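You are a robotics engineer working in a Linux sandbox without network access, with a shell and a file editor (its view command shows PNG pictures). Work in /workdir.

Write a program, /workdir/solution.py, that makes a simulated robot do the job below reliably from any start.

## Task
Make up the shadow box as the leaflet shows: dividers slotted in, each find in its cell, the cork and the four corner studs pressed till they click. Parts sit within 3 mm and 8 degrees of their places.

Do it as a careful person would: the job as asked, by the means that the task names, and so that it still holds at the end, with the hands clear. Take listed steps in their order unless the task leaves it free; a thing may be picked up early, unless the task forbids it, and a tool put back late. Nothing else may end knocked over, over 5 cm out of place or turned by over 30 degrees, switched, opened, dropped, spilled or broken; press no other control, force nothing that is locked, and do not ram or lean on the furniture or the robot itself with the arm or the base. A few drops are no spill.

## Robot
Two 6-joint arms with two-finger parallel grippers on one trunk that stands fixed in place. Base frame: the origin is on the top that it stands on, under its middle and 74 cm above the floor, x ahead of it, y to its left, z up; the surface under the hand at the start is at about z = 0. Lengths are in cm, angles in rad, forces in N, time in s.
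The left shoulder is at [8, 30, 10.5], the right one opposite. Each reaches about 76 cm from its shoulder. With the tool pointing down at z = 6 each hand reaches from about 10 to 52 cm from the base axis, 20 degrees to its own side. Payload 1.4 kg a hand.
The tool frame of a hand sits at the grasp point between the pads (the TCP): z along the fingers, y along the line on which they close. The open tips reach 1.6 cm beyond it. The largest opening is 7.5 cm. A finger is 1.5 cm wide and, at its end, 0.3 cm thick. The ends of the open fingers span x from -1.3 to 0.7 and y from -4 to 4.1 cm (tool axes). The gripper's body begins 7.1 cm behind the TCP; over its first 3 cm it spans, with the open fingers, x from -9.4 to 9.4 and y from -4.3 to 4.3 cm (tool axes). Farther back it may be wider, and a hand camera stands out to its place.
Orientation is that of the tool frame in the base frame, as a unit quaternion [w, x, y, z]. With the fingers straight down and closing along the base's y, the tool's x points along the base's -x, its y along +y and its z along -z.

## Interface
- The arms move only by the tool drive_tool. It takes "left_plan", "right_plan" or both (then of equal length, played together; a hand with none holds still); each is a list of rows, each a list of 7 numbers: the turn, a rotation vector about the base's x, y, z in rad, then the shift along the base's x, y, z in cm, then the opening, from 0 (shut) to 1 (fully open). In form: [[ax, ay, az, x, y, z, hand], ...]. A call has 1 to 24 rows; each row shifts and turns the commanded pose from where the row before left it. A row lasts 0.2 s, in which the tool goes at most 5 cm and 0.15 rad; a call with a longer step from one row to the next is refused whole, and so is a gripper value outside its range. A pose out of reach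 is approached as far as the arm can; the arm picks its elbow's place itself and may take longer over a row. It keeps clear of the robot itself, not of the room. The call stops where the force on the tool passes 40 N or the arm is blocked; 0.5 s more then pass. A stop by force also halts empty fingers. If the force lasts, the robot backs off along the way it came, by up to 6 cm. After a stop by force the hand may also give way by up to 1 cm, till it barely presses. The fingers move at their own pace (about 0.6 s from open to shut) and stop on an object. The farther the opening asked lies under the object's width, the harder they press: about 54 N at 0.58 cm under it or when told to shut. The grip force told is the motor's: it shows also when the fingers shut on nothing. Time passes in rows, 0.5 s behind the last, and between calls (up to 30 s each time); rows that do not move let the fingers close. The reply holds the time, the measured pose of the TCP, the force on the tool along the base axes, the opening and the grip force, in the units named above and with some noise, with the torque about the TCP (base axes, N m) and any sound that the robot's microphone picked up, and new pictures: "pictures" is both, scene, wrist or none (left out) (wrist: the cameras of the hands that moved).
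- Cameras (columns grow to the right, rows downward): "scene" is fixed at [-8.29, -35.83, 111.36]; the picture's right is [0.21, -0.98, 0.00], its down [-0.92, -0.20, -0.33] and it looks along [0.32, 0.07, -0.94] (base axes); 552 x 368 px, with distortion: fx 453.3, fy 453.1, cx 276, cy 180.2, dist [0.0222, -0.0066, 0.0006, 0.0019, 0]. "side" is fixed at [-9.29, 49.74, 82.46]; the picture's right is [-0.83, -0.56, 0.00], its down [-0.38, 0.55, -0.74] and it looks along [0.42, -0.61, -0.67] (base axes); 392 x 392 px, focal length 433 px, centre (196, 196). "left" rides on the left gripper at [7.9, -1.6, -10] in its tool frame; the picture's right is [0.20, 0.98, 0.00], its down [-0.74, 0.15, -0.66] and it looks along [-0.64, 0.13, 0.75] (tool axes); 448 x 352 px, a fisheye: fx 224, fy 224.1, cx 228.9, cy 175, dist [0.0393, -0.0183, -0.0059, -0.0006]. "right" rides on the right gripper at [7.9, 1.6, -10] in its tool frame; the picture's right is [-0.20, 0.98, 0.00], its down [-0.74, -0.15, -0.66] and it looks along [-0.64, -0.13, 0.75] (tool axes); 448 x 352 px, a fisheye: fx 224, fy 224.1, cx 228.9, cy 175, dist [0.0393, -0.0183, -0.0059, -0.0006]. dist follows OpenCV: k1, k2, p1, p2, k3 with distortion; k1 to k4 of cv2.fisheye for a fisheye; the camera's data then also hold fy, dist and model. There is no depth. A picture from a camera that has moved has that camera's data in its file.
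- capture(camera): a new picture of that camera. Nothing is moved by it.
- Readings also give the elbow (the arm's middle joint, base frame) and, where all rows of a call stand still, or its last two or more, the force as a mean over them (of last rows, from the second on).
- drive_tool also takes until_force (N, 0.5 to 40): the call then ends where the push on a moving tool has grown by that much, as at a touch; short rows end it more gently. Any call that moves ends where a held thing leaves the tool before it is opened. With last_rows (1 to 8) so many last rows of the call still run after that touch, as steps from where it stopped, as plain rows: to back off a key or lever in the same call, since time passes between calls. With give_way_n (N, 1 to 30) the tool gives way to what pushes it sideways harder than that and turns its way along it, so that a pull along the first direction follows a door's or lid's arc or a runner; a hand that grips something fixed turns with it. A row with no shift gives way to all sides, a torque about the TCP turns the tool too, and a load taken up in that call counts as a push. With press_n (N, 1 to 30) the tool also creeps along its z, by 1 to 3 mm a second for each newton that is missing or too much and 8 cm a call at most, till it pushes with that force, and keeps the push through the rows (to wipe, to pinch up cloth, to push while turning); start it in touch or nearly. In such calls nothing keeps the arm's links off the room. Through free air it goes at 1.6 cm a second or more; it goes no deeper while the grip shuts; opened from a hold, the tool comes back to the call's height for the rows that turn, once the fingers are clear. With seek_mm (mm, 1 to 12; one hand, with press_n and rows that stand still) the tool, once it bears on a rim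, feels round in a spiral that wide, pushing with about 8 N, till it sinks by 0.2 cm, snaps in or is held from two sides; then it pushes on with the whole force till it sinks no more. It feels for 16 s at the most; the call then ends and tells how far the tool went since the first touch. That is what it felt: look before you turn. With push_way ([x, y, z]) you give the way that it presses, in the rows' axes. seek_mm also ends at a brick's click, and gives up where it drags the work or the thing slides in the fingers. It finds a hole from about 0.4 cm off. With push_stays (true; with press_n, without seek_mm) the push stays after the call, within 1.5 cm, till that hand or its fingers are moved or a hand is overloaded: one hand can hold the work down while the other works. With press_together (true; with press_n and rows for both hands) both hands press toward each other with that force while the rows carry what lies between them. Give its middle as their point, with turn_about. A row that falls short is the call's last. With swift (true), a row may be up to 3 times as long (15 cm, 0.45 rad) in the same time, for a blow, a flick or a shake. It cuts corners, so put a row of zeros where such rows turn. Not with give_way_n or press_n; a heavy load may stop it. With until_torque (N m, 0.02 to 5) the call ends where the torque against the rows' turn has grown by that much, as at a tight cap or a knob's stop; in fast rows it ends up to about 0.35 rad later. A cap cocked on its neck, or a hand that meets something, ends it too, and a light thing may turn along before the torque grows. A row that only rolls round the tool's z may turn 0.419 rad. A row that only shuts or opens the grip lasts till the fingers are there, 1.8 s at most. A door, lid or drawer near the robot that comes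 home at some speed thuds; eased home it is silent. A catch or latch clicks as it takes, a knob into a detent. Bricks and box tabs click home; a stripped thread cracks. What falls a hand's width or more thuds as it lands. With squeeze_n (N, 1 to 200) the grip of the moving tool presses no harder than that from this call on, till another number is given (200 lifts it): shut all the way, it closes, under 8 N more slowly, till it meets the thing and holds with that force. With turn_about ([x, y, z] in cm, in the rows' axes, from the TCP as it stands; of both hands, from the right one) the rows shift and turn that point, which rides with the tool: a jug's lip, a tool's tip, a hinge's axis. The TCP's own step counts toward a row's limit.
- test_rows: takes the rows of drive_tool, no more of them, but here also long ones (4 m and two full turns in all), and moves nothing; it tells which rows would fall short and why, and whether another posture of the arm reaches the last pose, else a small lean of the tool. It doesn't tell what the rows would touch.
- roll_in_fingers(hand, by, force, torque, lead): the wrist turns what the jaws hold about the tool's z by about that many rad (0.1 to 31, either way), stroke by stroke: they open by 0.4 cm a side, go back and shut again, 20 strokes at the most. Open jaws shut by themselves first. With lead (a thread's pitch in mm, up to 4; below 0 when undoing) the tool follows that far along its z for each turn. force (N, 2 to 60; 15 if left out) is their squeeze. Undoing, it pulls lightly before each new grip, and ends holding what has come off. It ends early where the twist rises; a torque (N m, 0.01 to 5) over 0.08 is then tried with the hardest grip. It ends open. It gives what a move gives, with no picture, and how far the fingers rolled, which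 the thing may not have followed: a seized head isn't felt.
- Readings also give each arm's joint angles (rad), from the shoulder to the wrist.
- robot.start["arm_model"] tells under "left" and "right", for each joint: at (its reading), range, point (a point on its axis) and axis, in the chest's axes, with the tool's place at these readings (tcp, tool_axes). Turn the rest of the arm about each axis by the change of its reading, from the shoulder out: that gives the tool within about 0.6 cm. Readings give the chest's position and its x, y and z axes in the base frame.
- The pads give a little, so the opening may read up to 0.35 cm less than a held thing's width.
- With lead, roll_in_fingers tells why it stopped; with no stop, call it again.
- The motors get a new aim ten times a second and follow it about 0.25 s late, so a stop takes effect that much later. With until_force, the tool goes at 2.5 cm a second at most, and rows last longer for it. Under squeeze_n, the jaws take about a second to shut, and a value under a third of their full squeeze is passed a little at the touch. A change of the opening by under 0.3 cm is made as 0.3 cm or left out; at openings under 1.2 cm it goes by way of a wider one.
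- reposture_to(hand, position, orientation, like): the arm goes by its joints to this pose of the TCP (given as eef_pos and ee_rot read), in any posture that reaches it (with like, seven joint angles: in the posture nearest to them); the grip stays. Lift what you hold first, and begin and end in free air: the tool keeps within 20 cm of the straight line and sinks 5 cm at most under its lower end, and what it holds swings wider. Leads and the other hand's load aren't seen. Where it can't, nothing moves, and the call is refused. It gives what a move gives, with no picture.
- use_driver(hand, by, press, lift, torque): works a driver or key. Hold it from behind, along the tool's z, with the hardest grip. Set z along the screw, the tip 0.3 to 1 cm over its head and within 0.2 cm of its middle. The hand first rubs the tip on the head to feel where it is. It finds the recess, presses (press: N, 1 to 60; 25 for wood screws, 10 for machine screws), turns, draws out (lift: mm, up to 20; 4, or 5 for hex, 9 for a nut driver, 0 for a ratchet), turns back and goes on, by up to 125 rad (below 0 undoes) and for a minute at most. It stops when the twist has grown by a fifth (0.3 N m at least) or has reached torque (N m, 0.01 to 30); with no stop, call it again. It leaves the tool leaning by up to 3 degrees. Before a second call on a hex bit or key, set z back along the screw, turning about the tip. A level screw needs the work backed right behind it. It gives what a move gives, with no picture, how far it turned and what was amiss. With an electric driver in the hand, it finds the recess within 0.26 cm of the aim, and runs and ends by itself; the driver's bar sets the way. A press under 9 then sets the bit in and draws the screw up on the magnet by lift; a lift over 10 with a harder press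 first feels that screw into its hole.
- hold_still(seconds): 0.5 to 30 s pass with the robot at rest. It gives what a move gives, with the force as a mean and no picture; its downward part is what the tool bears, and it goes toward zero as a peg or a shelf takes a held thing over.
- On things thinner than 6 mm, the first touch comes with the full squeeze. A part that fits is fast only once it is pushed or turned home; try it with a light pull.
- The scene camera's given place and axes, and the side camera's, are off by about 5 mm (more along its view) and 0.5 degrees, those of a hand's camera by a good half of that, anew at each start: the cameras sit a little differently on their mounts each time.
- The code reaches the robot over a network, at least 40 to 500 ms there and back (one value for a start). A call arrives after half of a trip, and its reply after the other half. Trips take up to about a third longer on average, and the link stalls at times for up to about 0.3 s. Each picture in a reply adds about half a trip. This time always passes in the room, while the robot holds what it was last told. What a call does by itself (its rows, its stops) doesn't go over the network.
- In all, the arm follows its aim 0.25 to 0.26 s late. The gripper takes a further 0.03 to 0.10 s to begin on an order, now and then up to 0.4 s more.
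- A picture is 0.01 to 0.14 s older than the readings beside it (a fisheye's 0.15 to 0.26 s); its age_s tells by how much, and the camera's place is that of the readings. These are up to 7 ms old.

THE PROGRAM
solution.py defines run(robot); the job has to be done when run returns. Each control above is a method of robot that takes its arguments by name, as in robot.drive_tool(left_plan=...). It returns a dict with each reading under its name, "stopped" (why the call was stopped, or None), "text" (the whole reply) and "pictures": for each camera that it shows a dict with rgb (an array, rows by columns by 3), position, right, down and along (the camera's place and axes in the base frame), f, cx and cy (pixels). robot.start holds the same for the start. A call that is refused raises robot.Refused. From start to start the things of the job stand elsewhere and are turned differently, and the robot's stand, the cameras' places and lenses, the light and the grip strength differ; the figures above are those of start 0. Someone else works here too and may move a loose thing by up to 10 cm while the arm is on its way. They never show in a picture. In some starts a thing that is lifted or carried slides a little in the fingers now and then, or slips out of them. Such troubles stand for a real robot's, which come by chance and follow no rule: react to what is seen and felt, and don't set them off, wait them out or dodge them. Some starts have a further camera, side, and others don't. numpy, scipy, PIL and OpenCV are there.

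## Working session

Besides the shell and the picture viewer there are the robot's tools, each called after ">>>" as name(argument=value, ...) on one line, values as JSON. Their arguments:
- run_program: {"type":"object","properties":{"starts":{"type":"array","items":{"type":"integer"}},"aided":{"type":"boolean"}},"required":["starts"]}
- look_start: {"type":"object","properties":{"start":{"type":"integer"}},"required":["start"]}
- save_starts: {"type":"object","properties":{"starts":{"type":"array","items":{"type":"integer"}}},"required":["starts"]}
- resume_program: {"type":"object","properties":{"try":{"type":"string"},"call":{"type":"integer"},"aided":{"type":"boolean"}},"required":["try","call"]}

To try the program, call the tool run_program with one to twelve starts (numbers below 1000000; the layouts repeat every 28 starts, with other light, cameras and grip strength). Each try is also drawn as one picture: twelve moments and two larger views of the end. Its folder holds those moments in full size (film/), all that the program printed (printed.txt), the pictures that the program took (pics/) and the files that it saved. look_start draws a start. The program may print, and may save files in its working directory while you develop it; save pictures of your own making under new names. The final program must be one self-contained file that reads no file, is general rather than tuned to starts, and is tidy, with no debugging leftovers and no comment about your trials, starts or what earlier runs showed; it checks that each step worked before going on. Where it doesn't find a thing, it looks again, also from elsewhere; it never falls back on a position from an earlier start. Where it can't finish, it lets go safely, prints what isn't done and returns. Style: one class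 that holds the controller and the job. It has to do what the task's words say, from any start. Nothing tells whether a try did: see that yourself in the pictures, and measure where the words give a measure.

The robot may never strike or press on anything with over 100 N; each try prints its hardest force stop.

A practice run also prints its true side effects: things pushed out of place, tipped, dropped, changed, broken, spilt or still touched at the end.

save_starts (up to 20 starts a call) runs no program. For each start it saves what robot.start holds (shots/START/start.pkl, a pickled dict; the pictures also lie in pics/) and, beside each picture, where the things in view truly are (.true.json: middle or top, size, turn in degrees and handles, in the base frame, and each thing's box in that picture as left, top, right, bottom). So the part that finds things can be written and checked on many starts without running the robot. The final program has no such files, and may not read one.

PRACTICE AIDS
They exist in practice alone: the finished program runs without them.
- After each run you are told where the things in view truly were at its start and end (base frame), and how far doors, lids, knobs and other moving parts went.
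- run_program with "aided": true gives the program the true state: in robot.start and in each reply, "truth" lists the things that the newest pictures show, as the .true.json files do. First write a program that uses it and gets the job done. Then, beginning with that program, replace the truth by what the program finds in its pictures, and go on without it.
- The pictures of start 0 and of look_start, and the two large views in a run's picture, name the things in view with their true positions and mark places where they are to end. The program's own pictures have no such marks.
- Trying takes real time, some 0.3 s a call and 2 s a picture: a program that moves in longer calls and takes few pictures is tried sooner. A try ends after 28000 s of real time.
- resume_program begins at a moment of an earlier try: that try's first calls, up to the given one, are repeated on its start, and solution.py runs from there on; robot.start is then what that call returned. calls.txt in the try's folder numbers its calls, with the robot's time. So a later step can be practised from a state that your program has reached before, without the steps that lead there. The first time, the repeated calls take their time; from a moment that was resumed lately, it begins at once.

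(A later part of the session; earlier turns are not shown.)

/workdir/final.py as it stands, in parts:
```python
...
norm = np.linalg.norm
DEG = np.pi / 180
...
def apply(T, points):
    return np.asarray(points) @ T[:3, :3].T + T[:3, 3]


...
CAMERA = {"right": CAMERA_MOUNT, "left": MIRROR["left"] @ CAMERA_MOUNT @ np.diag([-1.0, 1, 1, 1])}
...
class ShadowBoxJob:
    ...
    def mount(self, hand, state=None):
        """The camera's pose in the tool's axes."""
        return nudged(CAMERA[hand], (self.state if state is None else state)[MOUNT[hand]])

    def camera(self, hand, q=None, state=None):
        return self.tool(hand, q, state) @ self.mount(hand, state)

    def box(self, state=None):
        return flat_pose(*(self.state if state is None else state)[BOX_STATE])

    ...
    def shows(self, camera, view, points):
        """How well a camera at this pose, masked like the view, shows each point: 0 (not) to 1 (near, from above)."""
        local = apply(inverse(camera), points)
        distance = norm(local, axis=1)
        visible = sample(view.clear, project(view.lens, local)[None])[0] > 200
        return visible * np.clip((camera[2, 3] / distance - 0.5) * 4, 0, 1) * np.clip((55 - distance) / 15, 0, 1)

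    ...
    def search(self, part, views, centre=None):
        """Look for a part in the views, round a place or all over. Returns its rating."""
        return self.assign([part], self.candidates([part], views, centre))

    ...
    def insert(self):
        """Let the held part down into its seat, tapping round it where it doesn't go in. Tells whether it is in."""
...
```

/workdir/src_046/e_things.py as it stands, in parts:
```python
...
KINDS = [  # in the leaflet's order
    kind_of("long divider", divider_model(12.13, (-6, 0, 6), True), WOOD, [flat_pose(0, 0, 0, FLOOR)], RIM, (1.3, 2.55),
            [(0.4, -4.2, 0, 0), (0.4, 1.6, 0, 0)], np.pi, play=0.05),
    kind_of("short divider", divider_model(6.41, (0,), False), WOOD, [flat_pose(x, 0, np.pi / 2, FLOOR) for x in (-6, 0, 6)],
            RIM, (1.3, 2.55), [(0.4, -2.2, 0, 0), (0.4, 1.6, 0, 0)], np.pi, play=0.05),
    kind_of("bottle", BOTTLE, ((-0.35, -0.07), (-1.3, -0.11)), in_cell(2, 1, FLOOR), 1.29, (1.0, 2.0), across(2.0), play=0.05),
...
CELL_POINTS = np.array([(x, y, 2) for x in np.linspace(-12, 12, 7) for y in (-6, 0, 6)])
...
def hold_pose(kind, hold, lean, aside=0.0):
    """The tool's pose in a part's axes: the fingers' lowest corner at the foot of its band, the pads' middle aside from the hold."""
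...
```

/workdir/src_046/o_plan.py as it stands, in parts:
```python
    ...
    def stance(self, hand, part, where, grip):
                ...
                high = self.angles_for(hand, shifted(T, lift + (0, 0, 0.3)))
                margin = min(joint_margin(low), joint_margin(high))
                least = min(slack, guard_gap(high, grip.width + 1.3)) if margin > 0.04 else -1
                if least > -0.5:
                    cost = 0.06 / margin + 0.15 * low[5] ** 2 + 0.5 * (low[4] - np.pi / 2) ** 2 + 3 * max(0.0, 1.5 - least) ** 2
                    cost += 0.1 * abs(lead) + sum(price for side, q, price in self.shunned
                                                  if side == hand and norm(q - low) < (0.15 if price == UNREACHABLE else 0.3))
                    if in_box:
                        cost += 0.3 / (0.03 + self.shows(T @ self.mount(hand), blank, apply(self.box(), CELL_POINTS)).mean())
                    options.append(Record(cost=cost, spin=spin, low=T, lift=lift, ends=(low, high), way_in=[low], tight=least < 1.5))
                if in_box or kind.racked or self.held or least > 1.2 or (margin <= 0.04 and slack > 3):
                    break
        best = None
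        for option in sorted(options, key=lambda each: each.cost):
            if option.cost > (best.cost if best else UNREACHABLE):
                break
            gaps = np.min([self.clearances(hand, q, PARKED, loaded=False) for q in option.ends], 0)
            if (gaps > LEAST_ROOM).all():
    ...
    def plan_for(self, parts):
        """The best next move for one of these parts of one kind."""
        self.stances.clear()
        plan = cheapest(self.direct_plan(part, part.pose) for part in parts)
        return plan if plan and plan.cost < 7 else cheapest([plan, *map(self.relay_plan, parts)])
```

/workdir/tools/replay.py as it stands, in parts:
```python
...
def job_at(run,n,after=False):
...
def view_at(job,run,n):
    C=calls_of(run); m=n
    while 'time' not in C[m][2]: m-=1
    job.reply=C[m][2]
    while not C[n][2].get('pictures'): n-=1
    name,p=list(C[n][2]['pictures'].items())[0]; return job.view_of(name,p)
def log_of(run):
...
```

View /workdir/v/a.png

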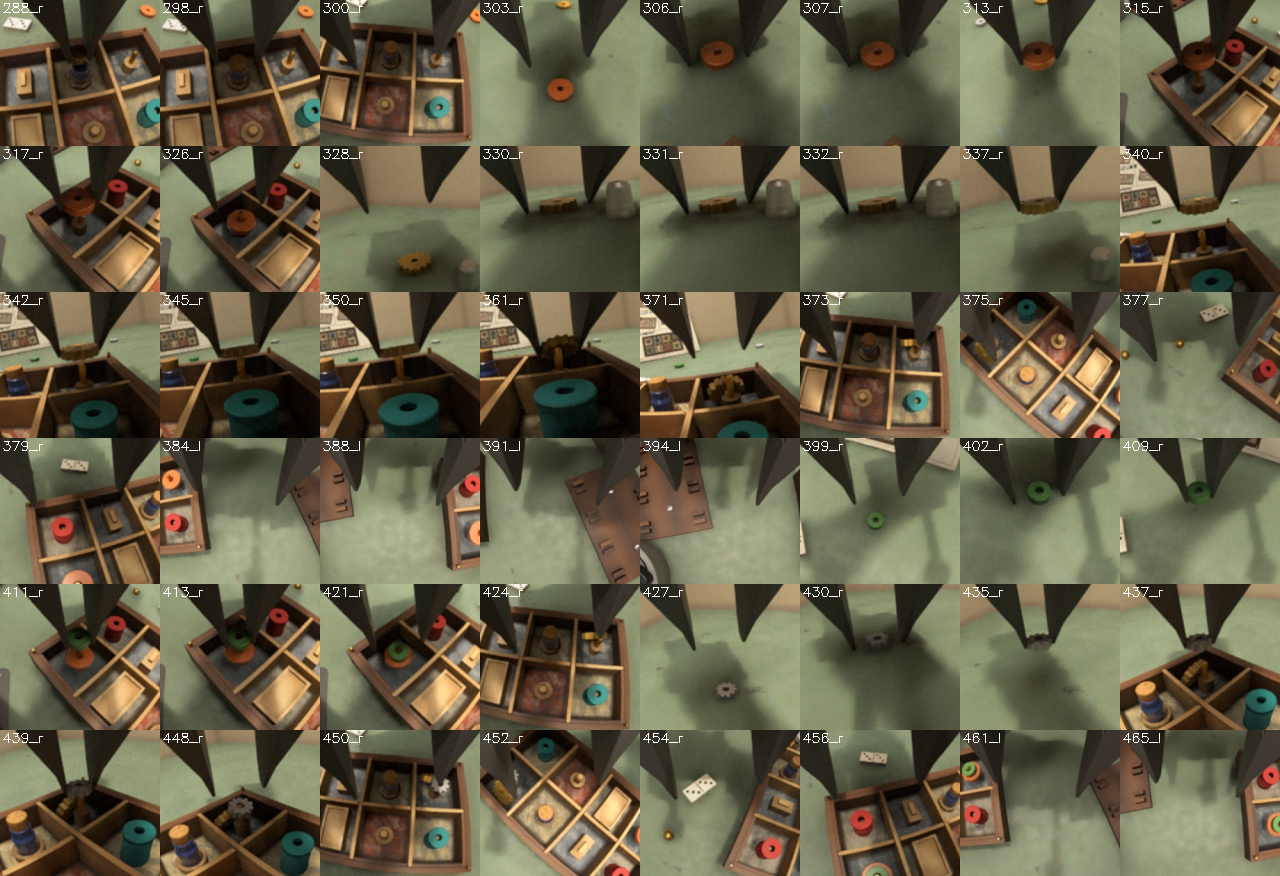

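```bash
cd /workdir; grep -n "LEANS\|GRIPS" src/*.py | cut -c1-170; sed -n '/^def hold_pose/,/^GRIPS/p' src/*.py | cut -c1-150; python - <<'E'
import glob,re,collections
S=collections.defaultdict(lambda:[0,0,0,[]])
for f in sorted(glob.glob('/workdir/runs/03[3-9]_start*/log.txt')+glob.glob('/workdir/runs/04*_start*/log.txt')):
    cur=None
    for l in open(f):
        m=re.search(r'PLAN (.*) (left|right) lean (-?\d+) .*cost ([\d.]+)',l)
        if m: cur=(m.group(1),int(m.group(3))); cost=m.group(4); taps=0
        if cur and 'lower_to' in l: taps+=1
        m=re.search(r' insert (True|False)',l)
        if m and cur:
            k=('disc' if 'cog' in cur[0] or 'bead' in cur[0] else 'stud' if 'stud' in cur[0] else 'other',cur[1]); S[k][0]+=1; S[k][1]+=m.group(1)=='False'; S[k][2]+=taps>1
            if k[0]=='disc' and abs(k[1])>30: S[k][3].append('%d:%s'%(int(re.search(r'start(\d+)',f).group(1))%28,cost))
for k in sorted(S): print(k,S[k][:3],' '.join(S[k][3][:14]))
E
```

```text
src/e_things.py:193:LEANS = np.array([0, 10, -10, 20, -20, 30, -30, 38, -38, 45]) * DEG
src/e_things.py:212:             for hold in kind.holds for lean in LEANS for aside in ((0,) if kind.racked or lean > 0.55 else (0, 0.55, -0.55))]
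src/e_things.py:216:GRIPS = {kind.name: grips_of(kind) for kind in KINDS}
src/o_plan.py:74:        for grip in GRIPS[part.kind.name]:
src/o_plan.py:135:                  for hand in HANDS for yaw in np.arange(4) * np.pi / 2 for lean in LEANS]
def hold_pose(kind, hold, lean, aside=0.0):
    """The tool's pose in a part's axes: the fingers' lowest corner at the foot of its band, the pads' middle aside from the hold."""
    T = tool_pose((0, 0, 0), 0, lean)
    pad = apply(T, PAD)
    lift = kind.band[0] - pad[:, 2].min()
    touching = pad[pad[:, 2] + lift < min(kind.band[1], kind.band[0] + 0.8)]
    return flat_pose(*hold[1:]) @ shifted(T, (aside - touching[:, 0].mean(), 0, lift))


def grips_of(kind):
    """All ways to grip a part, the handiest first; each has a width, a price and the tool's pose in the part's axes."""
    grips = [Record(width=hold[0], pose=hold_pose(kind, hold, lean, aside),
                    price=4 * lean ** 2 + 4 * abs(aside) + 1.5 * (hold[0] > kind.holds[0][0]))
             for hold in kind.holds for lean in LEANS for aside in ((0,) if kind.racked or lean > 0.55 else (0, 0.55, -0.55))]
    return sorted(grips, key=lambda grip: grip.price)


GRIPS = {kind.name: grips_of(kind) for kind in KINDS}
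('disc', 0) [132, 0, 0] 
('disc', 10) [118, 0, 0] 
('disc', 20) [41, 0, 2] 
('disc', 30) [31, 0, 3] 
('disc', 45) [4, 0, 0] 27:6.3 27:6.3 27:6.4 27:6.4
('other', 0) [612, 19, 81] 
('other', 10) [228, 3, 35] 
('other', 20) [67, 1, 13] 
('other', 30) [21, 0, 4] 
('other', 38) [15, 0, 2] 
('other', 45) [2, 0, 0] 
('stud', 0) [9, 0, 0] 
('stud', 10) [243, 1, 5] 
('stud', 20) [65, 1, 16] 
```

```bash
cd /workdir; python - <<'E'
import sys; sys.path.insert(0,'tools'); from ed import *
sub('src/o_plan.py','''                        cost += 0.3 / (0.03 + self.shows(T @ self.mount(hand), blank, apply(self.box(), CELL_POINTS)).mean())
''','''                        camera = T @ self.mount(hand)
                        sight = camera[:3, 3] - where[:3, 3] - (0, 0, kind.height)
                        cost += 0.3 / (0.03 + self.shows(camera, blank, apply(self.box(), CELL_POINTS)).mean())
                        cost += 6 * (sight[2] < norm(sight) * np.sin(GRAZING))
''')
sub('src/e_things.py','''LEANS = np.array([0, 10, -10, 20, -20, 30, -30, 38, -38, 45]) * DEG
''','''LEANS = np.array([0, 10, -10, 20, -20, 30, -30, 38, -38, 45]) * DEG
GRAZING = 12 * DEG  # a camera that looks down on a held part by less can't tell well how far off it is
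''')
E
tools/build.sh; grep -n "PLAN" runs/044_start279/log.txt | cut -c1-150 | sed -n 5,16p; cat > /tmp/y.py <<'E'
import sys,time; sys.path.insert(0,'/workdir/tools')
from replay import *
for k in KINDS:
    o=[]
    for lean in (30,38,45):
        T=hold_pose(k,k.holds[0],lean*DEG); s=(T@CAMERA['right'])[:3,3]-(0,0,k.height); o.append(round(np.degrees(np.arcsin(s[2]/norm(s))),1))
    print(k.name,o,end='; ')
print()
run='044_start279'
for n,l,kind,hand in log_of(run):
    if l.startswith('PLAN') and int(re.search(r'lean (-?\d+)',l).group(1))>30:
        job=job_at(run,n+1); view_at(job,run,n)
        parts=[p for p in job.parts if p.kind is kind and p.seat is None and p.pose is not None]; t=time.time()
        p=job.plan_for(parts); print(l[:70],'->',p and (p.hand,round(p.cost,1),'seat' if p.seat is not None else 'relay',p.target[:2,3],round(np.degrees(np.arccos(-p.grip[2,2])))),'%.1fs'%(time.time()-t))
E
cd tools; python /tmp/y.py; grep -h "PLAN.*lean 45" ../runs/03[3-9]*/log.txt ../runs/04*/log.txt | cut -d' ' -f3- | cut -c1-130
```

```text
  2312  16416 128390 final.py
95:#133 t266 PLAN bottle right lean 10  cost 1.3 w2.0/4.0 lead 0 gap 12.1 from [49 -12] to [30 -28] 
118:#154 t301 PLAN teal spool right lean 0  cost 1.6 w2.4/4.3 lead 0 gap 19.0 from [48 -29] to [28 -36] 
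142:#173 t330 PLAN red spool right lean 45  cost 6.9 w2.4/4.3 lead 0 gap 18.7 from [67 -34] to [23 -18] 
167:#192 t362 PLAN cork right lean 0  cost 0.8 w1.6/3.6 lead 0 gap 12.1 from [40 -39] to [29 -28] 
195:#213 t393 PLAN large bead right lean 10  cost 1.7 w3.0/5.0 lead 0 gap 15.1 from [46 -35] to [18 -21] 
220:#232 t421 PLAN large cog right lean 45  cost 6.4 w3.4/5.3 lead 0 gap 18.9 from [67 -40] to [33 -33] 
245:#252 t454 PLAN small bead right lean 0  cost 1.2 w2.1/4.1 lead 0 gap 18.4 from [45 -14] to [18 -21] 
270:#274 t491 PLAN small cog right lean 30  cost 2.3 w2.2/4.2 lead 0 gap 19.3 from [62 -27] to [33 -33] 
294:#296 t528 PLAN thimble right lean 38  cost 4.0 w1.8/3.8 lead 0 gap 18.8 from [62 -44] to [24 -31] 
317:#319 t565 PLAN domino right lean 10  cost 1.9 w2.2/4.2 lead 0 gap 16.8 from [35 -15] to [21 -26] 
343:#340 t597 PLAN mask right lean 0  cost 1.7 w3.1/5.1 lead 0 gap 17.6 from [38 -49] to [26 -23] 
365:#357 t624 PLAN corner stud right lean 10  cost 1.5 w1.2/3.2 lead 0 gap 12.9 from [31 -9] to [26 -41] 
long divider [np.float64(17.3), np.float64(11.2), np.float64(5.9)]; short divider [np.float64(19.5), np.float64(12.7), np.float64(6.7)]; bottle [np.float64(19.4), np.float64(11.4), np.float64(4.4)]; teal spool [np.float64(22.4), np.float64(14.5), np.float64(7.5)]; red spool [np.float64(22.4), np.float64(14.5), np.float64(7.5)]; cork [np.float64(24.7), np.float64(16.9), np.float64(10.0)]; large bead [np.float64(24.8), np.float64(17.0), np.float64(10.2)]; large cog [np.float64(24.8), np.float64(17.0), np.float64(10.1)]; small bead [np.float64(25.0), np.float64(17.3), np.float64(10.4)]; small cog [np.float64(25.0), np.float64(17.2), np.float64(10.3)]; thimble [np.float64(20.2), np.float64(12.2), np.float64(5.3)]; domino [np.float64(25.5), np.float64(17.7), np.float64(10.8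)]; mask [np.float64(25.0), np.float64(17.0), np.float64(10.0)]; corner stud [np.float64(24.3), np.float64(16.4), np.float64(9.5)]; 
PLAN red spool right lean 45  cost 6.9 w2.4/4.3 lead 0 gap 18.7 from [ -> ('right', np.float64(5.5), 'relay', array([ 39., -22.]), 45) 0.4s
PLAN large cog right lean 45  cost 6.4 w3.4/5.3 lead 0 gap 18.9 from [ -> ('right', np.float64(6.3), 'relay', array([ 39., -22.]), 45) 0.4s
PLAN thimble right lean 38  cost 4.0 w1.8/3.8 lead 0 gap 18.8 from [62 -> ('right', np.float64(3.9), 'relay', array([ 37., -44.]), 38) 0.5s
PLAN large cog right lean 45  cost 6.3 w3.4/5.3 lead 0 gap 19.0 from [67 -40] to [33 -33] 
PLAN large cog right lean 45  cost 6.3 w3.4/5.3 lead 0 gap 19.0 from [67 -40] to [33 -33] 
PLAN red spool right lean 45  cost 6.8 w2.4/4.3 lead 0 gap 18.7 from [67 -33] to [23 -18] 
PLAN large cog right lean 45  cost 6.4 w3.4/5.3 lead 0 gap 18.9 from [67 -40] to [33 -33] 
PLAN red spool right lean 45  cost 6.9 w2.4/4.3 lead 0 gap 18.7 from [67 -34] to [23 -18] 
PLAN large cog right lean 45  cost 6.4 w3.4/5.3 lead 0 gap 18.9 from [67 -40] to [33 -33] 
```

```bash
cd /workdir; cp src_046/o_plan.py src_046/e_things.py src/; python - <<'E'
import sys; sys.path.insert(0,'tools'); from ed import *
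sub('src/o_plan.py','''apply(self.box(), CELL_POINTS)).mean())
''','''apply(self.box(), CELL_POINTS)).mean())
                        cost += 6 * (not kind.racked and norm(T[:2, 2]) > np.sin(40 * DEG))  # the camera would see the part edge-on
''')
E
tools/build.sh; diff final.py final_046.py; awk 'length>140' final.py | wc -l; cd tools; python /tmp/y.py | tail -3; cd ..; cp final.py solution.py; cp final.py final_047.py
```

```text
  2309  16389 128217 final.py
1539d1538
<                         cost += 6 * (not kind.racked and norm(T[:2, 2]) > np.sin(40 * DEG))  # the camera would see the part edge-on
0
PLAN red spool right lean 45  cost 6.9 w2.4/4.3 lead 0 gap 18.7 from [ -> ('right', np.float64(5.5), 'relay', array([ 39., -22.]), 45) 0.4s
PLAN large cog right lean 45  cost 6.4 w3.4/5.3 lead 0 gap 18.9 from [ -> ('right', np.float64(6.3), 'relay', array([ 39., -22.]), 45) 0.4s
PLAN thimble right lean 38  cost 4.0 w1.8/3.8 lead 0 gap 18.8 from [62 -> ('right', np.float64(4.0), 'seat', array([ 24.197, -31.388]), 38) 0.2s
```

>>> run_program(starts=[341,342,343,344,345,346,347,348,349,350,363,391])

```text
start 341: the program ran to its end; ended at 1014 s after 502 calls; force stops 0; side effects: none; picture: runs/047_start341/film.png
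truly, at the start (base frame, cm): shadow box middle [27.2, 6.8, 2.1], turned -178.0 degrees; red spool middle [28.2, -12.7, 1.4], turned 13.0 degrees; teal spool middle [13.3, -42.0, 1.4], turned 62.0 degrees; tiny bottle middle [53.0, -41.5, 1.6], turned -32.0 degrees; large cog middle [28.4, -33.9, 0.4], turned 122.0 degrees; small cog middle [29.7, -6.8, 0.4], turned -56.0 degrees; large disc bead middle [39.9, -18.0, 0.4], turned 34.0 degrees; small disc bead middle [19.4, -4.9, 0.4], turned -59.0 degrees; domino middle [38.7, -28.3, 0.5], turned -64.0 degrees; resin mask middle [5.9, -9.5, 0.5], turned 22.0 degrees; thimble middle [15.4, -31.4, 1.1], turned 170.0 degrees; long divider middle [21.5, 28.3, 1.8], turned -90.0 degrees; short divider middle [26.0, 28.3, 1.8], turned -90.0 degrees; short divider middle [30.5, 28.3, 1.8], turned -90.0 degrees; short divider middle [35.0, 28.3, 1.8], turned -90.0 degrees; cork middle [34.1, -11.3, 0.7], turned 51.0 degrees
truly, at the end (base frame, cm): shadow box middle [27.2, 6.8, 2.1], turned -178.0 degrees; red spool middle [36.3, 4.0, 2.0], turned 27.0 degrees; teal spool middle [18.1, 9.5, 2.0], turned 166.0 degrees; tiny bottle middle [24.3, 3.5, 2.2], turned 43.0 degrees; large cog middle [18.4, 3.2, 2.6], turned -177.0 degrees; small cog middle [18.4, 3.2, 3.4], turned 39.0 degrees; large disc bead middle [36.1, 10.3, 2.6], turned 63.0 degrees; small disc bead middle [36.0, 10.4, 3.4], turned -14.0 degrees; domino middle [30.0, 10.1, 2.7], turned 2.0 degrees; resin mask middle [30.4, 3.9, 2.9], turned -178.0 degrees; thimble middle [24.1, 9.8, 2.7], turned 66.0 degrees; long divider middle [27.2, 6.9, 1.9], turned 2.0 degrees; short divider middle [27.2, 6.8, 1.9], turned -88.0 degrees; short divider middle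 [21.2, 6.6, 1.9], turned -88.0 degrees; short divider middle [33.1, 7.1, 1.9], turned -88.0 degrees; cork middle [24.3, 3.5, 3.9], turned 81.0 degrees
The shadow box is made up.

start 342: the program ran to its end; ended at 963 s after 500 calls; force stops 0; side effects: none; picture: runs/047_start342/film.png
truly, at the start (base frame, cm): shadow box middle [26.7, 13.8, 2.1], turned -87.0 degrees; red spool middle [41.5, -5.6, 1.4], turned 55.0 degrees; teal spool middle [38.5, 5.6, 1.4], turned 151.0 degrees; tiny bottle middle [25.4, -19.7, 1.6], turned 15.0 degrees; large cog middle [33.6, -17.0, 0.4], turned 167.0 degrees; small cog middle [27.3, -25.1, 0.4], turned -169.0 degrees; large disc bead middle [6.9, 5.6, 0.4], turned 78.0 degrees; small disc bead middle [12.3, -20.3, 0.4], turned 12.0 degrees; domino middle [23.8, -9.9, 0.5], turned 157.0 degrees; resin mask middle [35.0, -8.9, 0.5], turned -34.0 degrees; thimble middle [15.8, 6.6, 1.1], turned -57.0 degrees; long divider middle [21.5, 43.3, 1.8], turned -90.0 degrees; short divider middle [26.0, 43.3, 1.8], turned -90.0 degrees; short divider middle [30.5, 43.3, 1.8], turned -90.0 degrees; short divider middle [35.0, 43.3, 1.8], turned -90.0 degrees; cork middle [41.7, 21.8, 0.7], turned 79.0 degrees
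truly, at the end (base frame, cm): shadow box middle [26.7, 13.8, 2.1], turned -87.0 degrees; red spool middle [29.2, 23.0, 2.0], turned 78.0 degrees; teal spool middle [24.0, 4.6, 2.0], turned 123.0 degrees; tiny bottle middle [30.0, 10.9, 2.2], turned 48.0 degrees; large cog middle [30.3, 4.9, 2.6], turned -163.0 degrees; small cog middle [30.3, 5.0, 3.4], turned -49.0 degrees; large disc bead middle [23.0, 22.6, 2.6], turned 96.0 degrees; small disc bead middle [23.0, 22.6, 3.4], turned 60.0 degrees; domino middle [23.3, 16.6, 2.7], turned -87.0 degrees; resin mask middle [29.6, 17.0, 2.9], turned -87.0 degrees; thimble middle [23.7, 10.6, 2.7], turned 21.0 degrees; long divider middle [26.7, 13.8, 1.9], turned 93.0 degrees; short divider middle [27.0, 7.8, 1.9], turned -177.0 degrees; short divider middle [26.7, 13.8, 1.9], turned -177.0 degrees; short divider middle [26.3, 19.8, 1.9], turned -177.0 degrees; cork middle [30.0, 10.9, 3.9], turned 111.0 degrees
The shadow box is made up.

start 343: the program ran to its end; ended at 898 s after 501 calls; force stops 0; side effects: none; picture: runs/047_start343/film.png
truly, at the start (base frame, cm): shadow box middle [28.0, -20.0, 2.1], turned -90.0 degrees; red spool middle [6.7, -45.7, 1.4], turned -161.0 degrees; teal spool middle [38.9, -43.8, 1.4], turned -140.0 degrees; tiny bottle middle [44.1, -20.3, 1.6], turned 162.0 degrees; large cog middle [17.5, -62.3, 0.4], turned 90.0 degrees; small cog middle [34.8, -37.5, 0.4], turned -108.0 degrees; large disc bead middle [35.0, -65.8, 0.4], turned -121.0 degrees; small disc bead middle [22.7, -44.8, 0.4], turned -12.0 degrees; domino middle [17.0, -21.3, 0.5], turned -159.0 degrees; resin mask middle [33.6, -55.2, 0.5], turned 0.0 degrees; thimble middle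 [20.1, -37.2, 1.1], turned 103.0 degrees; long divider middle [21.5, 8.3, 1.8], turned -90.0 degrees; short divider middle [26.0, 8.3, 1.8], turned -90.0 degrees; short divider middle [30.5, 8.3, 1.8], turned -90.0 degrees; short divider middle [35.0, 8.3, 1.8], turned -90.0 degrees; cork middle [42.1, -65.7, 0.7], turned 109.0 degrees
truly, at the end (base frame, cm): shadow box middle [28.0, -20.0, 2.1], turned -90.0 degrees; red spool middle [31.2, -11.0, 2.0], turned -38.0 degrees; teal spool middle [24.9, -29.0, 2.0], turned -123.0 degrees; tiny bottle middle [31.2, -23.0, 2.2], turned 88.0 degrees; large cog middle [31.2, -29.0, 2.6], turned 115.0 degrees; small cog middle [31.2, -29.0, 3.4], turned -53.0 degrees; large disc bead middle [24.9, -11.0, 2.6], turned -30.0 degrees; small disc bead middle [24.9, -11.0, 3.4], turned 79.0 degrees; domino middle [24.9, -17.0, 2.7], turned 90.0 degrees; resin mask middle [31.1, -16.9, 2.9], turned -90.0 degrees; thimble middle [24.9, -23.0, 2.7], turned 165.0 degrees; long divider middle [28.0, -20.0, 1.9], turned -90.0 degrees; short divider middle [28.0, -26.0, 1.9], turned -180.0 degrees; short divider middle [28.0, -14.0, 1.9], turned -180.0 degrees; short divider middle [28.0, -20.0, 1.9], turned 180.0 degrees; cork middle [31.2, -23.0, 3.9], turned 156.0 degrees
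The shadow box is made up.

start 344: the program ran to its end; ended at 841 s after 478 calls; force stops 0; side effects: none; picture: runs/047_start344/film.png
truly, at the start (base frame, cm): shadow box middle [28.0, -10.0, 2.1], turned -90.0 degrees; red spool middle [42.1, -48.3, 1.4], turned 97.0 degrees; teal spool middle [39.2, -10.8, 1.4], turned 77.0 degrees; tiny bottle middle [13.0, -22.7, 1.6], turned 124.0 degrees; large cog middle [26.7, -27.4, 0.4], turned -25.0 degrees; small cog middle [17.7, -58.5, 0.4], turned 118.0 degrees; large disc bead middle [20.2, -28.9, 0.4], turned -174.0 degrees; small disc bead middle [25.2, -44.4, 0.4], turned 15.0 degrees; domino middle [14.3, -7.0, 0.5], turned 23.0 degrees; resin mask middle [35.5, -28.0, 0.5], turned -41.0 degrees; thimble middle [38.6, 2.4, 1.1], turned -109.0 degrees; long divider middle [21.5, 18.3, 1.8], turned -90.0 degrees; short divider middle [26.0, 18.3, 1.8], turned -90.0 degrees; short divider middle [30.5, 18.3, 1.8], turned -90.0 degrees; short divider middle [35.0, 18.3, 1.8], turned -90.0 degrees; cork middle [31.5, -36.4, 0.7], turned -133.0 degrees
truly, at the end (base frame, cm): shadow box middle [25.6, -8.1, 2.1], turned -91.0 degrees; red spool middle [29.0, 0.8, 2.0], turned 153.0 degrees; teal spool middle [22.3, -17.1, 2.0], turned 43.0 degrees; tiny bottle middle [28.7, -11.2, 2.2], turned 121.0 degrees; large cog middle [28.6, -17.2, 2.6], turned 38.0 degrees; small cog middle [28.6, -17.2, 3.4], turned -162.0 degrees; large disc bead middle [22.7, 1.0, 2.6], turned -44.0 degrees; small disc bead middle [22.7, 1.0, 3.4], turned 116.0 degrees; domino middle [22.5, -5.0, 2.7], turned -91.0 degrees; resin mask middle [28.8, -5.2, 2.9], turned -91.0 degrees; thimble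 middle [22.4, -11.1, 2.7], turned -68.0 degrees; long divider middle [25.6, -8.0, 1.9], turned -91.0 degrees; short divider middle [25.8, -2.1, 1.9], turned -1.0 degrees; short divider middle [25.6, -8.1, 1.9], turned -1.0 degrees; short divider middle [25.5, -14.1, 1.9], turned 179.0 degrees; cork middle [28.7, -11.2, 3.9], turned -76.0 degrees
The shadow box is made up.

start 345: the program ran to its end; ended at 1056 s after 535 calls; force stops 0; side effects: none; picture: runs/047_start345/film.png
truly, at the start (base frame, cm): shadow box middle [20.9, 9.0, 2.1], turned -17.0 degrees; red spool middle [21.8, -31.1, 1.4], turned 143.0 degrees; teal spool middle [39.1, -9.8, 1.4], turned -49.0 degrees; tiny bottle middle [41.1, 4.7, 1.6], turned -20.0 degrees; large cog middle [11.8, -14.8, 0.4], turned -74.0 degrees; small cog middle [35.0, -15.8, 0.4], turned -75.0 degrees; large disc bead middle [29.7, -16.7, 0.4], turned 20.0 degrees; small disc bead middle [43.8, -16.1, 0.4], turned 45.0 degrees; domino middle [42.7, -32.0, 0.5], turned -132.0 degrees; resin mask middle [30.1, -9.6, 0.5], turned 177.0 degrees; thimble middle [21.4, -4.6, 1.1], turned 6.0 degrees; long divider middle [23.3, 38.5, 1.8], turned -93.0 degrees; short divider middle [26.0, 38.3, 1.8], turned -90.0 degrees; short divider middle [30.5, 38.3, 1.8], turned -90.0 degrees; short divider middle [35.0, 38.3, 1.8], turned -90.0 degrees; cork middle [30.5, -29.0, 0.7], turned -151.0 degrees
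truly, at the end (base frame, cm): shadow box middle [20.9, 9.0, 2.1], turned -17.0 degrees; red spool middle [13.3, 14.7, 2.0], turned -105.0 degrees; teal spool middle [28.6, 3.2, 2.0], turned -52.0 degrees; large cog middle [30.4, 9.4, 2.6], turned -17.0 degrees; small cog middle [30.5, 9.3, 3.4], turned -52.0 degrees; large disc bead middle [11.4, 8.6, 2.6], turned 106.0 degrees; small disc bead middle [11.4, 8.7, 3.4], turned -168.0 degrees; domino middle [17.2, 6.9, 2.7], turned -17.0 degrees; resin mask middle [19.0, 13.0, 2.9], turned -17.0 degrees; thimble middle [22.9, 5.1, 2.7], turned 17.0 degrees; long divider middle [20.9, 9.0, 1.9], turned 163.0 degrees; short divider middle [20.9, 9.0, 1.9], turned 72.0 degrees; short divider middle [15.2, 10.8, 1.9], turned 73.0 degrees; short divider middle [26.6, 7.2, 1.9], turned 73.0 degrees; cork middle [24.8, 11.1, 3.9], turned 160.0 degrees; corner stud middle [30.7, -1.0, 3.7], turned 169.0 degrees
The shadow box is made up.

start 346: the program ran to its end; ended at 1264 s after 576 calls; force stops 0; side effects: none; picture: runs/047_start346/film.png
truly, at the start (base frame, cm): shadow box middle [27.8, -1.0, 2.1], turned -88.0 degrees; red spool middle [25.5, -18.8, 1.4], turned 42.0 degrees; teal spool middle [11.5, -38.2, 1.4], turned 143.0 degrees; tiny bottle middle [23.4, -24.5, 1.6], turned 38.0 degrees; large cog middle [12.5, -15.6, 0.4], turned -145.0 degrees; small cog middle [27.7, -35.0, 0.4], turned -80.0 degrees; large disc bead middle [39.3, -31.0, 0.4], turned -16.0 degrees; small disc bead middle [44.3, -24.7, 0.4], turned -90.0 degrees; domino middle [35.4, -42.6, 0.5], turned 144.0 degrees; resin mask middle [16.1, -27.8, 0.5], turned -1.0 degrees; thimble middle [31.5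, -23.6, 1.1], turned 122.0 degrees; long divider middle [21.5, 28.3, 1.8], turned -90.0 degrees; short divider middle [26.0, 28.3, 1.8], turned -90.0 degrees; short divider middle [30.5, 28.3, 1.8], turned -90.0 degrees; short divider middle [35.0, 28.3, 1.8], turned -90.0 degrees; cork middle [48.1, -27.6, 0.7], turned 90.0 degrees
truly, at the end (base frame, cm): shadow box middle [27.7, -1.0, 2.1], turned -88.0 degrees; red spool middle [30.5, 8.1, 2.0], turned 73.0 degrees; teal spool middle [24.9, -10.1, 2.0], turned 146.0 degrees; tiny bottle middle [31.1, -3.9, 2.2], turned 114.0 degrees; large cog middle [31.2, -9.9, 2.6], turned -85.0 degrees; small cog middle [31.2, -9.8, 3.4], turned -15.0 degrees; large disc bead middle [24.3, 7.8, 2.6], turned 30.0 degrees; small disc bead middle [24.2, 7.9, 3.4], turned 47.0 degrees; domino middle [24.5, 1.9, 2.7], turned 92.0 degrees; resin mask middle [30.7, 2.1, 2.9], turned -88.0 degrees; thimble middle [24.7, -4.1, 2.7], turned 109.0 degrees; long divider middle [27.8, -1.0, 1.9], turned -88.0 degrees; short divider middle [27.6, 5.1, 1.9], turned 2.0 degrees; short divider middle [27.8, -0.9, 1.9], turned 2.0 degrees; short divider middle [28.0, -6.9, 1.9], turned 2.0 degrees; cork middle [31.1, -3.9, 3.9], turned -179.0 degrees
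The shadow box is made up.

start 347: the program ran to its end; ended at 1003 s after 519 calls; force stops 0; side effects: none; picture: runs/047_start347/film.png
truly, at the start (base frame, cm): shadow box middle [27.0, -0.9, 2.1], turned -94.0 degrees; red spool middle [29.3, -45.9, 1.4], turned -128.0 degrees; teal spool middle [16.1, -21.4, 1.4], turned 142.0 degrees; tiny bottle middle [40.6, -30.3, 1.6], turned 152.0 degrees; large cog middle [24.5, -29.1, 0.4], turned -19.0 degrees; small cog middle [13.4, -7.4, 0.4], turned -55.0 degrees; large disc bead middle [45.2, 2.1, 0.4], turned -117.0 degrees; small disc bead middle [18.9, -44.5, 0.4], turned 126.0 degrees; domino middle [5.4, -7.1, 0.5], turned 117.0 degrees; resin mask middle [31.9, -37.1, 0.5], turned -49.0 degrees; thimble middle [16.5, -36.9, 1.1], turned -19.0 degrees; long divider middle [21.5, 28.3, 1.8], turned -90.0 degrees; short divider middle [26.0, 28.3, 1.8], turned -90.0 degrees; short divider middle [30.5, 28.3, 1.8], turned -90.0 degrees; short divider middle [35.0, 28.3, 1.8], turned -90.0 degrees; cork middle [16.8, -28.3, 0.7], turned 85.0 degrees
truly, at the end (base frame, cm): shadow box middle [27.0, -0.9, 2.1], turned -94.0 degrees; red spool middle [30.9, 7.8, 2.0], turned -45.0 degrees; teal spool middle [23.1, -9.6, 2.0], turned 153.0 degrees; tiny bottle middle [30.0, -4.2, 2.2], turned -122.0 degrees; large cog middle [29.4, -10.2, 2.6], turned 60.0 degrees; small cog middle [29.5, -10.2, 3.4], turned -93.0 degrees; large disc bead middle [24.6, 8.3, 2.6], turned -62.0 degrees; small disc bead middle [24.6, 8.3, 3.4], turned -152.0 degrees; domino middle [24.1, 2.3, 2.7], turned 86.0 degrees; resin mask middle [30.3, 1.8, 2.9], turned -94.0 degrees; thimble middle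 [23.7, -3.7, 2.7], turned 155.0 degrees; long divider middle [27.0, -0.9, 1.9], turned -94.0 degrees; short divider middle [27.5, 5.1, 1.9], turned -4.0 degrees; short divider middle [27.0, -0.9, 1.9], turned -4.0 degrees; short divider middle [26.5, -6.9, 1.9], turned -4.0 degrees; cork middle [30.0, -4.2, 3.9], turned 125.0 degrees
The shadow box is made up.

start 348: the program ran to its end; ended at 1041 s after 533 calls; force stops 0; side effects: none; picture: runs/047_start348/film.png
truly, at the start (base frame, cm): shadow box middle [26.5, -14.8, 2.1], turned -2.0 degrees; red spool middle [20.5, -37.6, 1.4], turned 53.0 degrees; teal spool middle [35.3, -29.4, 1.4], turned -77.0 degrees; tiny bottle middle [32.1, -42.4, 1.6], turned -88.0 degrees; large cog middle [20.4, -48.8, 0.4], turned -17.0 degrees; small cog middle [30.1, -28.2, 0.4], turned -63.0 degrees; large disc bead middle [10.1, -48.0, 0.4], turned 93.0 degrees; small disc bead middle [45.0, -59.0, 0.4], turned 35.0 degrees; domino middle [27.3, -35.3, 0.5], turned -112.0 degrees; resin mask middle [46.7, -45.8, 0.5], turned 132.0 degrees; thimble middle [14.2, -39.8, 1.1], turned -107.0 degrees; long divider middle [21.5, 8.3, 1.8], turned -90.0 degrees; short divider middle [26.0, 8.3, 1.8], turned -90.0 degrees; short divider middle [30.5, 8.3, 1.8], turned -90.0 degrees; short divider middle [35.0, 8.3, 1.8], turned -90.0 degrees; cork middle [39.4, -43.7, 0.7], turned 118.0 degrees
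truly, at the end (base frame, cm): shadow box middle [26.5, -14.8, 2.1], turned -2.0 degrees; red spool middle [17.6, -11.3, 2.0], turned -148.0 degrees; teal spool middle [35.4, -18.3, 2.0], turned -82.0 degrees; tiny bottle middle [29.7, -11.8, 2.2], turned -63.0 degrees; large cog middle [35.6, -12.0, 2.6], turned 23.0 degrees; small cog middle [35.7, -12.0, 3.4], turned -37.0 degrees; large disc bead middle [17.4, -17.6, 2.6], turned -92.0 degrees; small disc bead middle [17.4, -17.6, 3.4], turned 164.0 degrees; domino middle [23.4, -17.9, 2.7], turned -2.0 degrees; resin mask middle [23.6, -11.6, 2.9], turned -2.0 degrees; thimble middle [29.4, -18.1, 2.7], turned -111.0 degrees; long divider middle [26.5, -14.8, 1.9], turned 178.0 degrees; short divider middle [32.5, -15.1, 1.9], turned -92.0 degrees; short divider middle [20.5, -14.5, 1.9], turned -92.0 degrees; short divider middle [26.5, -14.8, 1.9], turned -92.0 degrees; cork middle [29.7, -11.8, 3.9], turned -143.0 degrees
The shadow box is made up.

start 349: the program ran to its end; ended at 994 s after 538 calls; force stops 0; side effects: none; picture: runs/047_start349/film.png
truly, at the start (base frame, cm): shadow box middle [26.8, -8.5, 2.1], turned -90.0 degrees; red spool middle [15.1, -24.3, 1.4], turned -34.0 degrees; teal spool middle [35.8, -50.3, 1.4], turned 167.0 degrees; tiny bottle middle [36.7, -33.7, 1.6], turned 13.0 degrees; large cog middle [41.2, -27.2, 0.4], turned 75.0 degrees; small cog middle [42.4, -51.2, 0.4], turned 133.0 degrees; large disc bead middle [14.2, -16.1, 0.4], turned -49.0 degrees; small disc bead middle [31.5, -26.2, 0.4], turned 64.0 degrees; domino middle [38.9, -0.4, 0.5], turned 132.0 degrees; resin mask middle [31.7, -40.5, 0.5], turned 27.0 degrees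; thimble middle [42.4, -33.4, 1.1], turned -137.0 degrees; long divider middle [21.5, 18.3, 1.8], turned -90.0 degrees; short divider middle [26.0, 18.3, 1.8], turned -90.0 degrees; short divider middle [30.5, 18.3, 1.8], turned -90.0 degrees; short divider middle [35.0, 18.3, 1.8], turned -90.0 degrees; cork middle [23.9, -45.7, 0.7], turned 130.0 degrees
truly, at the end (base frame, cm): shadow box middle [26.8, -8.4, 2.1], turned -90.0 degrees; red spool middle [29.9, 0.5, 2.0], turned 146.0 degrees; teal spool middle [23.6, -17.5, 2.0], turned -163.0 degrees; tiny bottle middle [30.0, -11.5, 2.2], turned 103.0 degrees; large cog middle [29.9, -17.5, 2.6], turned 116.0 degrees; small cog middle [29.9, -17.5, 3.4], turned 126.0 degrees; large disc bead middle [23.7, 0.6, 2.6], turned 11.0 degrees; small disc bead middle [23.7, 0.5, 3.4], turned 94.0 degrees; domino middle [23.7, -5.4, 2.7], turned 90.0 degrees; resin mask middle [30.0, -5.4, 2.9], turned -90.0 degrees; thimble middle [23.6, -11.5, 2.7], turned -138.0 degrees; long divider middle [26.8, -8.4, 1.9], turned -90.0 degrees; short divider middle [26.8, -2.4, 1.9], turned 0.0 degrees; short divider middle [26.8, -8.4, 1.9], turned 0.0 degrees; short divider middle [26.8, -14.4, 1.9], turned 180.0 degrees; cork middle [30.0, -11.5, 3.9], turned -155.0 degrees
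The shadow box is made up.

start 350: the program ran to its end; ended at 1039 s after 598 calls; force stops 0; side effects: none; picture: runs/047_start350/film.png
truly, at the start (base frame, cm): shadow box middle [29.6, -9.7, 2.1], turned -95.0 degrees; red spool middle [40.3, -47.5, 1.4], turned -173.0 degrees; teal spool middle [11.0, -41.1, 1.4], turned -116.0 degrees; tiny bottle middle [35.6, -42.0, 1.6], turned -34.0 degrees; large cog middle [29.1, -44.1, 0.4], turned -140.0 degrees; small cog middle [16.9, -19.8, 0.4], turned -88.0 degrees; large disc bead middle [40.9, -41.2, 0.4], turned -88.0 degrees; small disc bead middle [40.1, -28.2, 0.4], turned 114.0 degrees; domino middle [9.1, -5.2, 0.5], turned -49.0 degrees; resin mask middle [7.8, -16.3, 0.5], turned 67.0 degrees; thimble middle [29.9, -50.3, 1.1], turned -51.0 degrees; long divider middle [23.3, 18.3, 1.8], turned -88.0 degrees; short divider middle [26.0, 18.3, 1.8], turned -90.0 degrees; short divider middle [30.5, 18.3, 1.8], turned -90.0 degrees; short divider middle [35.0, 18.3, 1.8], turned -90.0 degrees; cork middle [15.4, -41.2, 0.7], turned -152.0 degrees
truly, at the end (base frame, cm): shadow box middle [29.6, -9.7, 2.1], turned -95.0 degrees; red spool middle [33.4, -1.0, 2.0], turned -150.0 degrees; teal spool middle [25.7, -18.4, 2.0], turned -110.0 degrees; tiny bottle middle [32.4, -13.0, 2.2], turned 78.0 degrees; large cog middle [31.9, -19.0, 2.6], turned -43.0 degrees; small cog middle [31.9, -19.0, 3.4], turned -165.0 degrees; large disc bead middle [27.3, -0.5, 2.6], turned 10.0 degrees; small disc bead middle [27.2, -0.5, 3.4], turned 108.0 degrees; domino middle [26.6, -6.5, 2.7], turned 85.0 degrees; resin mask middle [33.0, -7.0, 2.9], turned -95.0 degrees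; thimble middle [26.1, -12.5, 2.7], turned -12.0 degrees; long divider middle [29.5, -9.7, 1.9], turned -95.0 degrees; short divider middle [30.0, -3.7, 1.9], turned -5.0 degrees; short divider middle [29.0, -15.7, 1.9], turned 175.0 degrees; short divider middle [29.6, -9.7, 1.9], turned -5.0 degrees; cork middle [32.4, -13.0, 3.9], turned -8.0 degrees
The shadow box is made up.

start 363: the program ran to its end; ended at 1322 s after 706 calls; force stops 0; side effects: none; picture: runs/047_start363/film.png
truly, at the start (base frame, cm): shadow box middle [26.0, -26.3, 2.1], turned -56.0 degrees; red spool middle [67.6, -31.7, 1.4], turned -66.0 degrees; teal spool middle [48.7, -27.6, 1.4], turned -65.0 degrees; tiny bottle middle [49.5, -10.4, 1.6], turned 75.0 degrees; large cog middle [68.4, -38.3, 0.4], turned 117.0 degrees; small cog middle [62.5, -25.6, 0.4], turned -141.0 degrees; large disc bead middle [47.1, -33.6, 0.4], turned 56.0 degrees; small disc bead middle [45.1, -13.2, 0.4], turned 163.0 degrees; domino middle [35.0, -14.4, 0.5], turned -169.0 degrees; resin mask middle [39.6, -48.3, 0.5], turned -16.0 degrees; thimble middle [63.9, -42.1, 1.1], turned 135.0 degrees; long divider middle [10.4, 0.8, 1.8], turned -48.0 degrees; short divider middle [12.5, 3.0, 1.8], turned -45.0 degrees; short divider middle [15.7, 6.2, 1.8], turned -45.0 degrees; short divider middle [18.9, 9.4, 1.8], turned -45.0 degrees; cork middle [41.2, -37.8, 0.7], turned -13.0 degrees
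truly, at the end (base frame, cm): shadow box middle [25.9, -26.4, 2.1], turned -56.0 degrees; red spool middle [23.5, -17.2, 2.0], turned 10.0 degrees; teal spool middle [28.4, -35.5, 2.0], turned -80.0 degrees; tiny bottle middle [30.2, -27.1, 2.2], turned 78.0 degrees; large cog middle [33.5, -32.0, 2.6], turned 177.0 degrees; small cog middle [33.6, -32.0, 3.4], turned -163.0 degrees; large disc bead middle [18.2, -20.7, 2.6], turned 147.0 degrees; small disc bead middle [18.3, -20.7, 3.4], turned 168.0 degrees; domino middle [21.6, -25.7, 2.7], turned 124.0 degrees; resin mask middle [26.8, -22.1, 2.9], turned -56.0 degrees; thimble middle [25.1, -30.6, 2.7], turned 102.0 degrees; long divider middle [25.9, -26.4, 1.9], turned -56.0 degrees; short divider middle [29.3, -31.4, 1.9], turned -146.0 degrees; short divider middle [26.0, -26.4, 1.9], turned -146.0 degrees; short divider middle [22.5, -21.4, 1.9], turned -146.0 degrees; cork middle [30.2, -27.1, 3.9], turned 34.0 degrees
The shadow box is made up.

start 391: the program ran to its end; ended at 1267 s after 605 calls; force stops 0; side effects: none; picture: runs/047_start391/film.png
truly, at the start (base frame, cm): shadow box middle [26.0, -26.3, 2.1], turned -56.0 degrees; red spool middle [67.6, -31.7, 1.4], turned -66.0 degrees; teal spool middle [48.7, -27.6, 1.4], turned -65.0 degrees; tiny bottle middle [49.5, -10.4, 1.6], turned 75.0 degrees; large cog middle [68.4, -38.3, 0.4], turned 117.0 degrees; small cog middle [62.5, -25.6, 0.4], turned -141.0 degrees; large disc bead middle [47.1, -33.6, 0.4], turned 56.0 degrees; small disc bead middle [45.1, -13.2, 0.4], turned 163.0 degrees; domino middle [35.0, -14.4, 0.5], turned -169.0 degrees; resin mask middle [39.6, -48.3, 0.5], turned -16.0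 degrees; thimble middle [63.9, -42.1, 1.1], turned 135.0 degrees; long divider middle [10.4, 0.8, 1.8], turned -48.0 degrees; short divider middle [12.5, 3.0, 1.8], turned -45.0 degrees; short divider middle [15.7, 6.2, 1.8], turned -45.0 degrees; short divider middle [18.9, 9.4, 1.8], turned -45.0 degrees; cork middle [41.2, -37.8, 0.7], turned -13.0 degrees
truly, at the end (base frame, cm): shadow box middle [25.9, -26.4, 2.1], turned -56.0 degrees; red spool middle [23.4, -17.2, 2.0], turned -5.0 degrees; teal spool middle [28.3, -35.6, 2.0], turned -78.0 degrees; tiny bottle middle [30.2, -27.1, 2.2], turned 77.0 degrees; large cog middle [33.5, -32.0, 2.6], turned 177.0 degrees; small cog middle [33.5, -32.0, 3.4], turned -161.0 degrees; large disc bead middle [18.2, -20.7, 2.6], turned 150.0 degrees; small disc bead middle [18.2, -20.7, 3.4], turned -178.0 degrees; domino middle [21.6, -25.7, 2.7], turned 124.0 degrees; resin mask middle [26.8, -22.2, 2.9], turned -56.0 degrees; thimble middle [24.9, -30.6, 2.7], turned 91.0 degrees; long divider middle [25.9, -26.3, 1.9], turned -56.0 degrees; short divider middle [29.2, -31.3, 1.9], turned -146.0 degrees; short divider middle [25.9, -26.4, 1.9], turned -145.0 degrees; short divider middle [22.5, -21.4, 1.9], turned -146.0 degrees; cork middle [30.2, -27.1, 3.9], turned 35.0 degrees
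The shadow box is made up.
```

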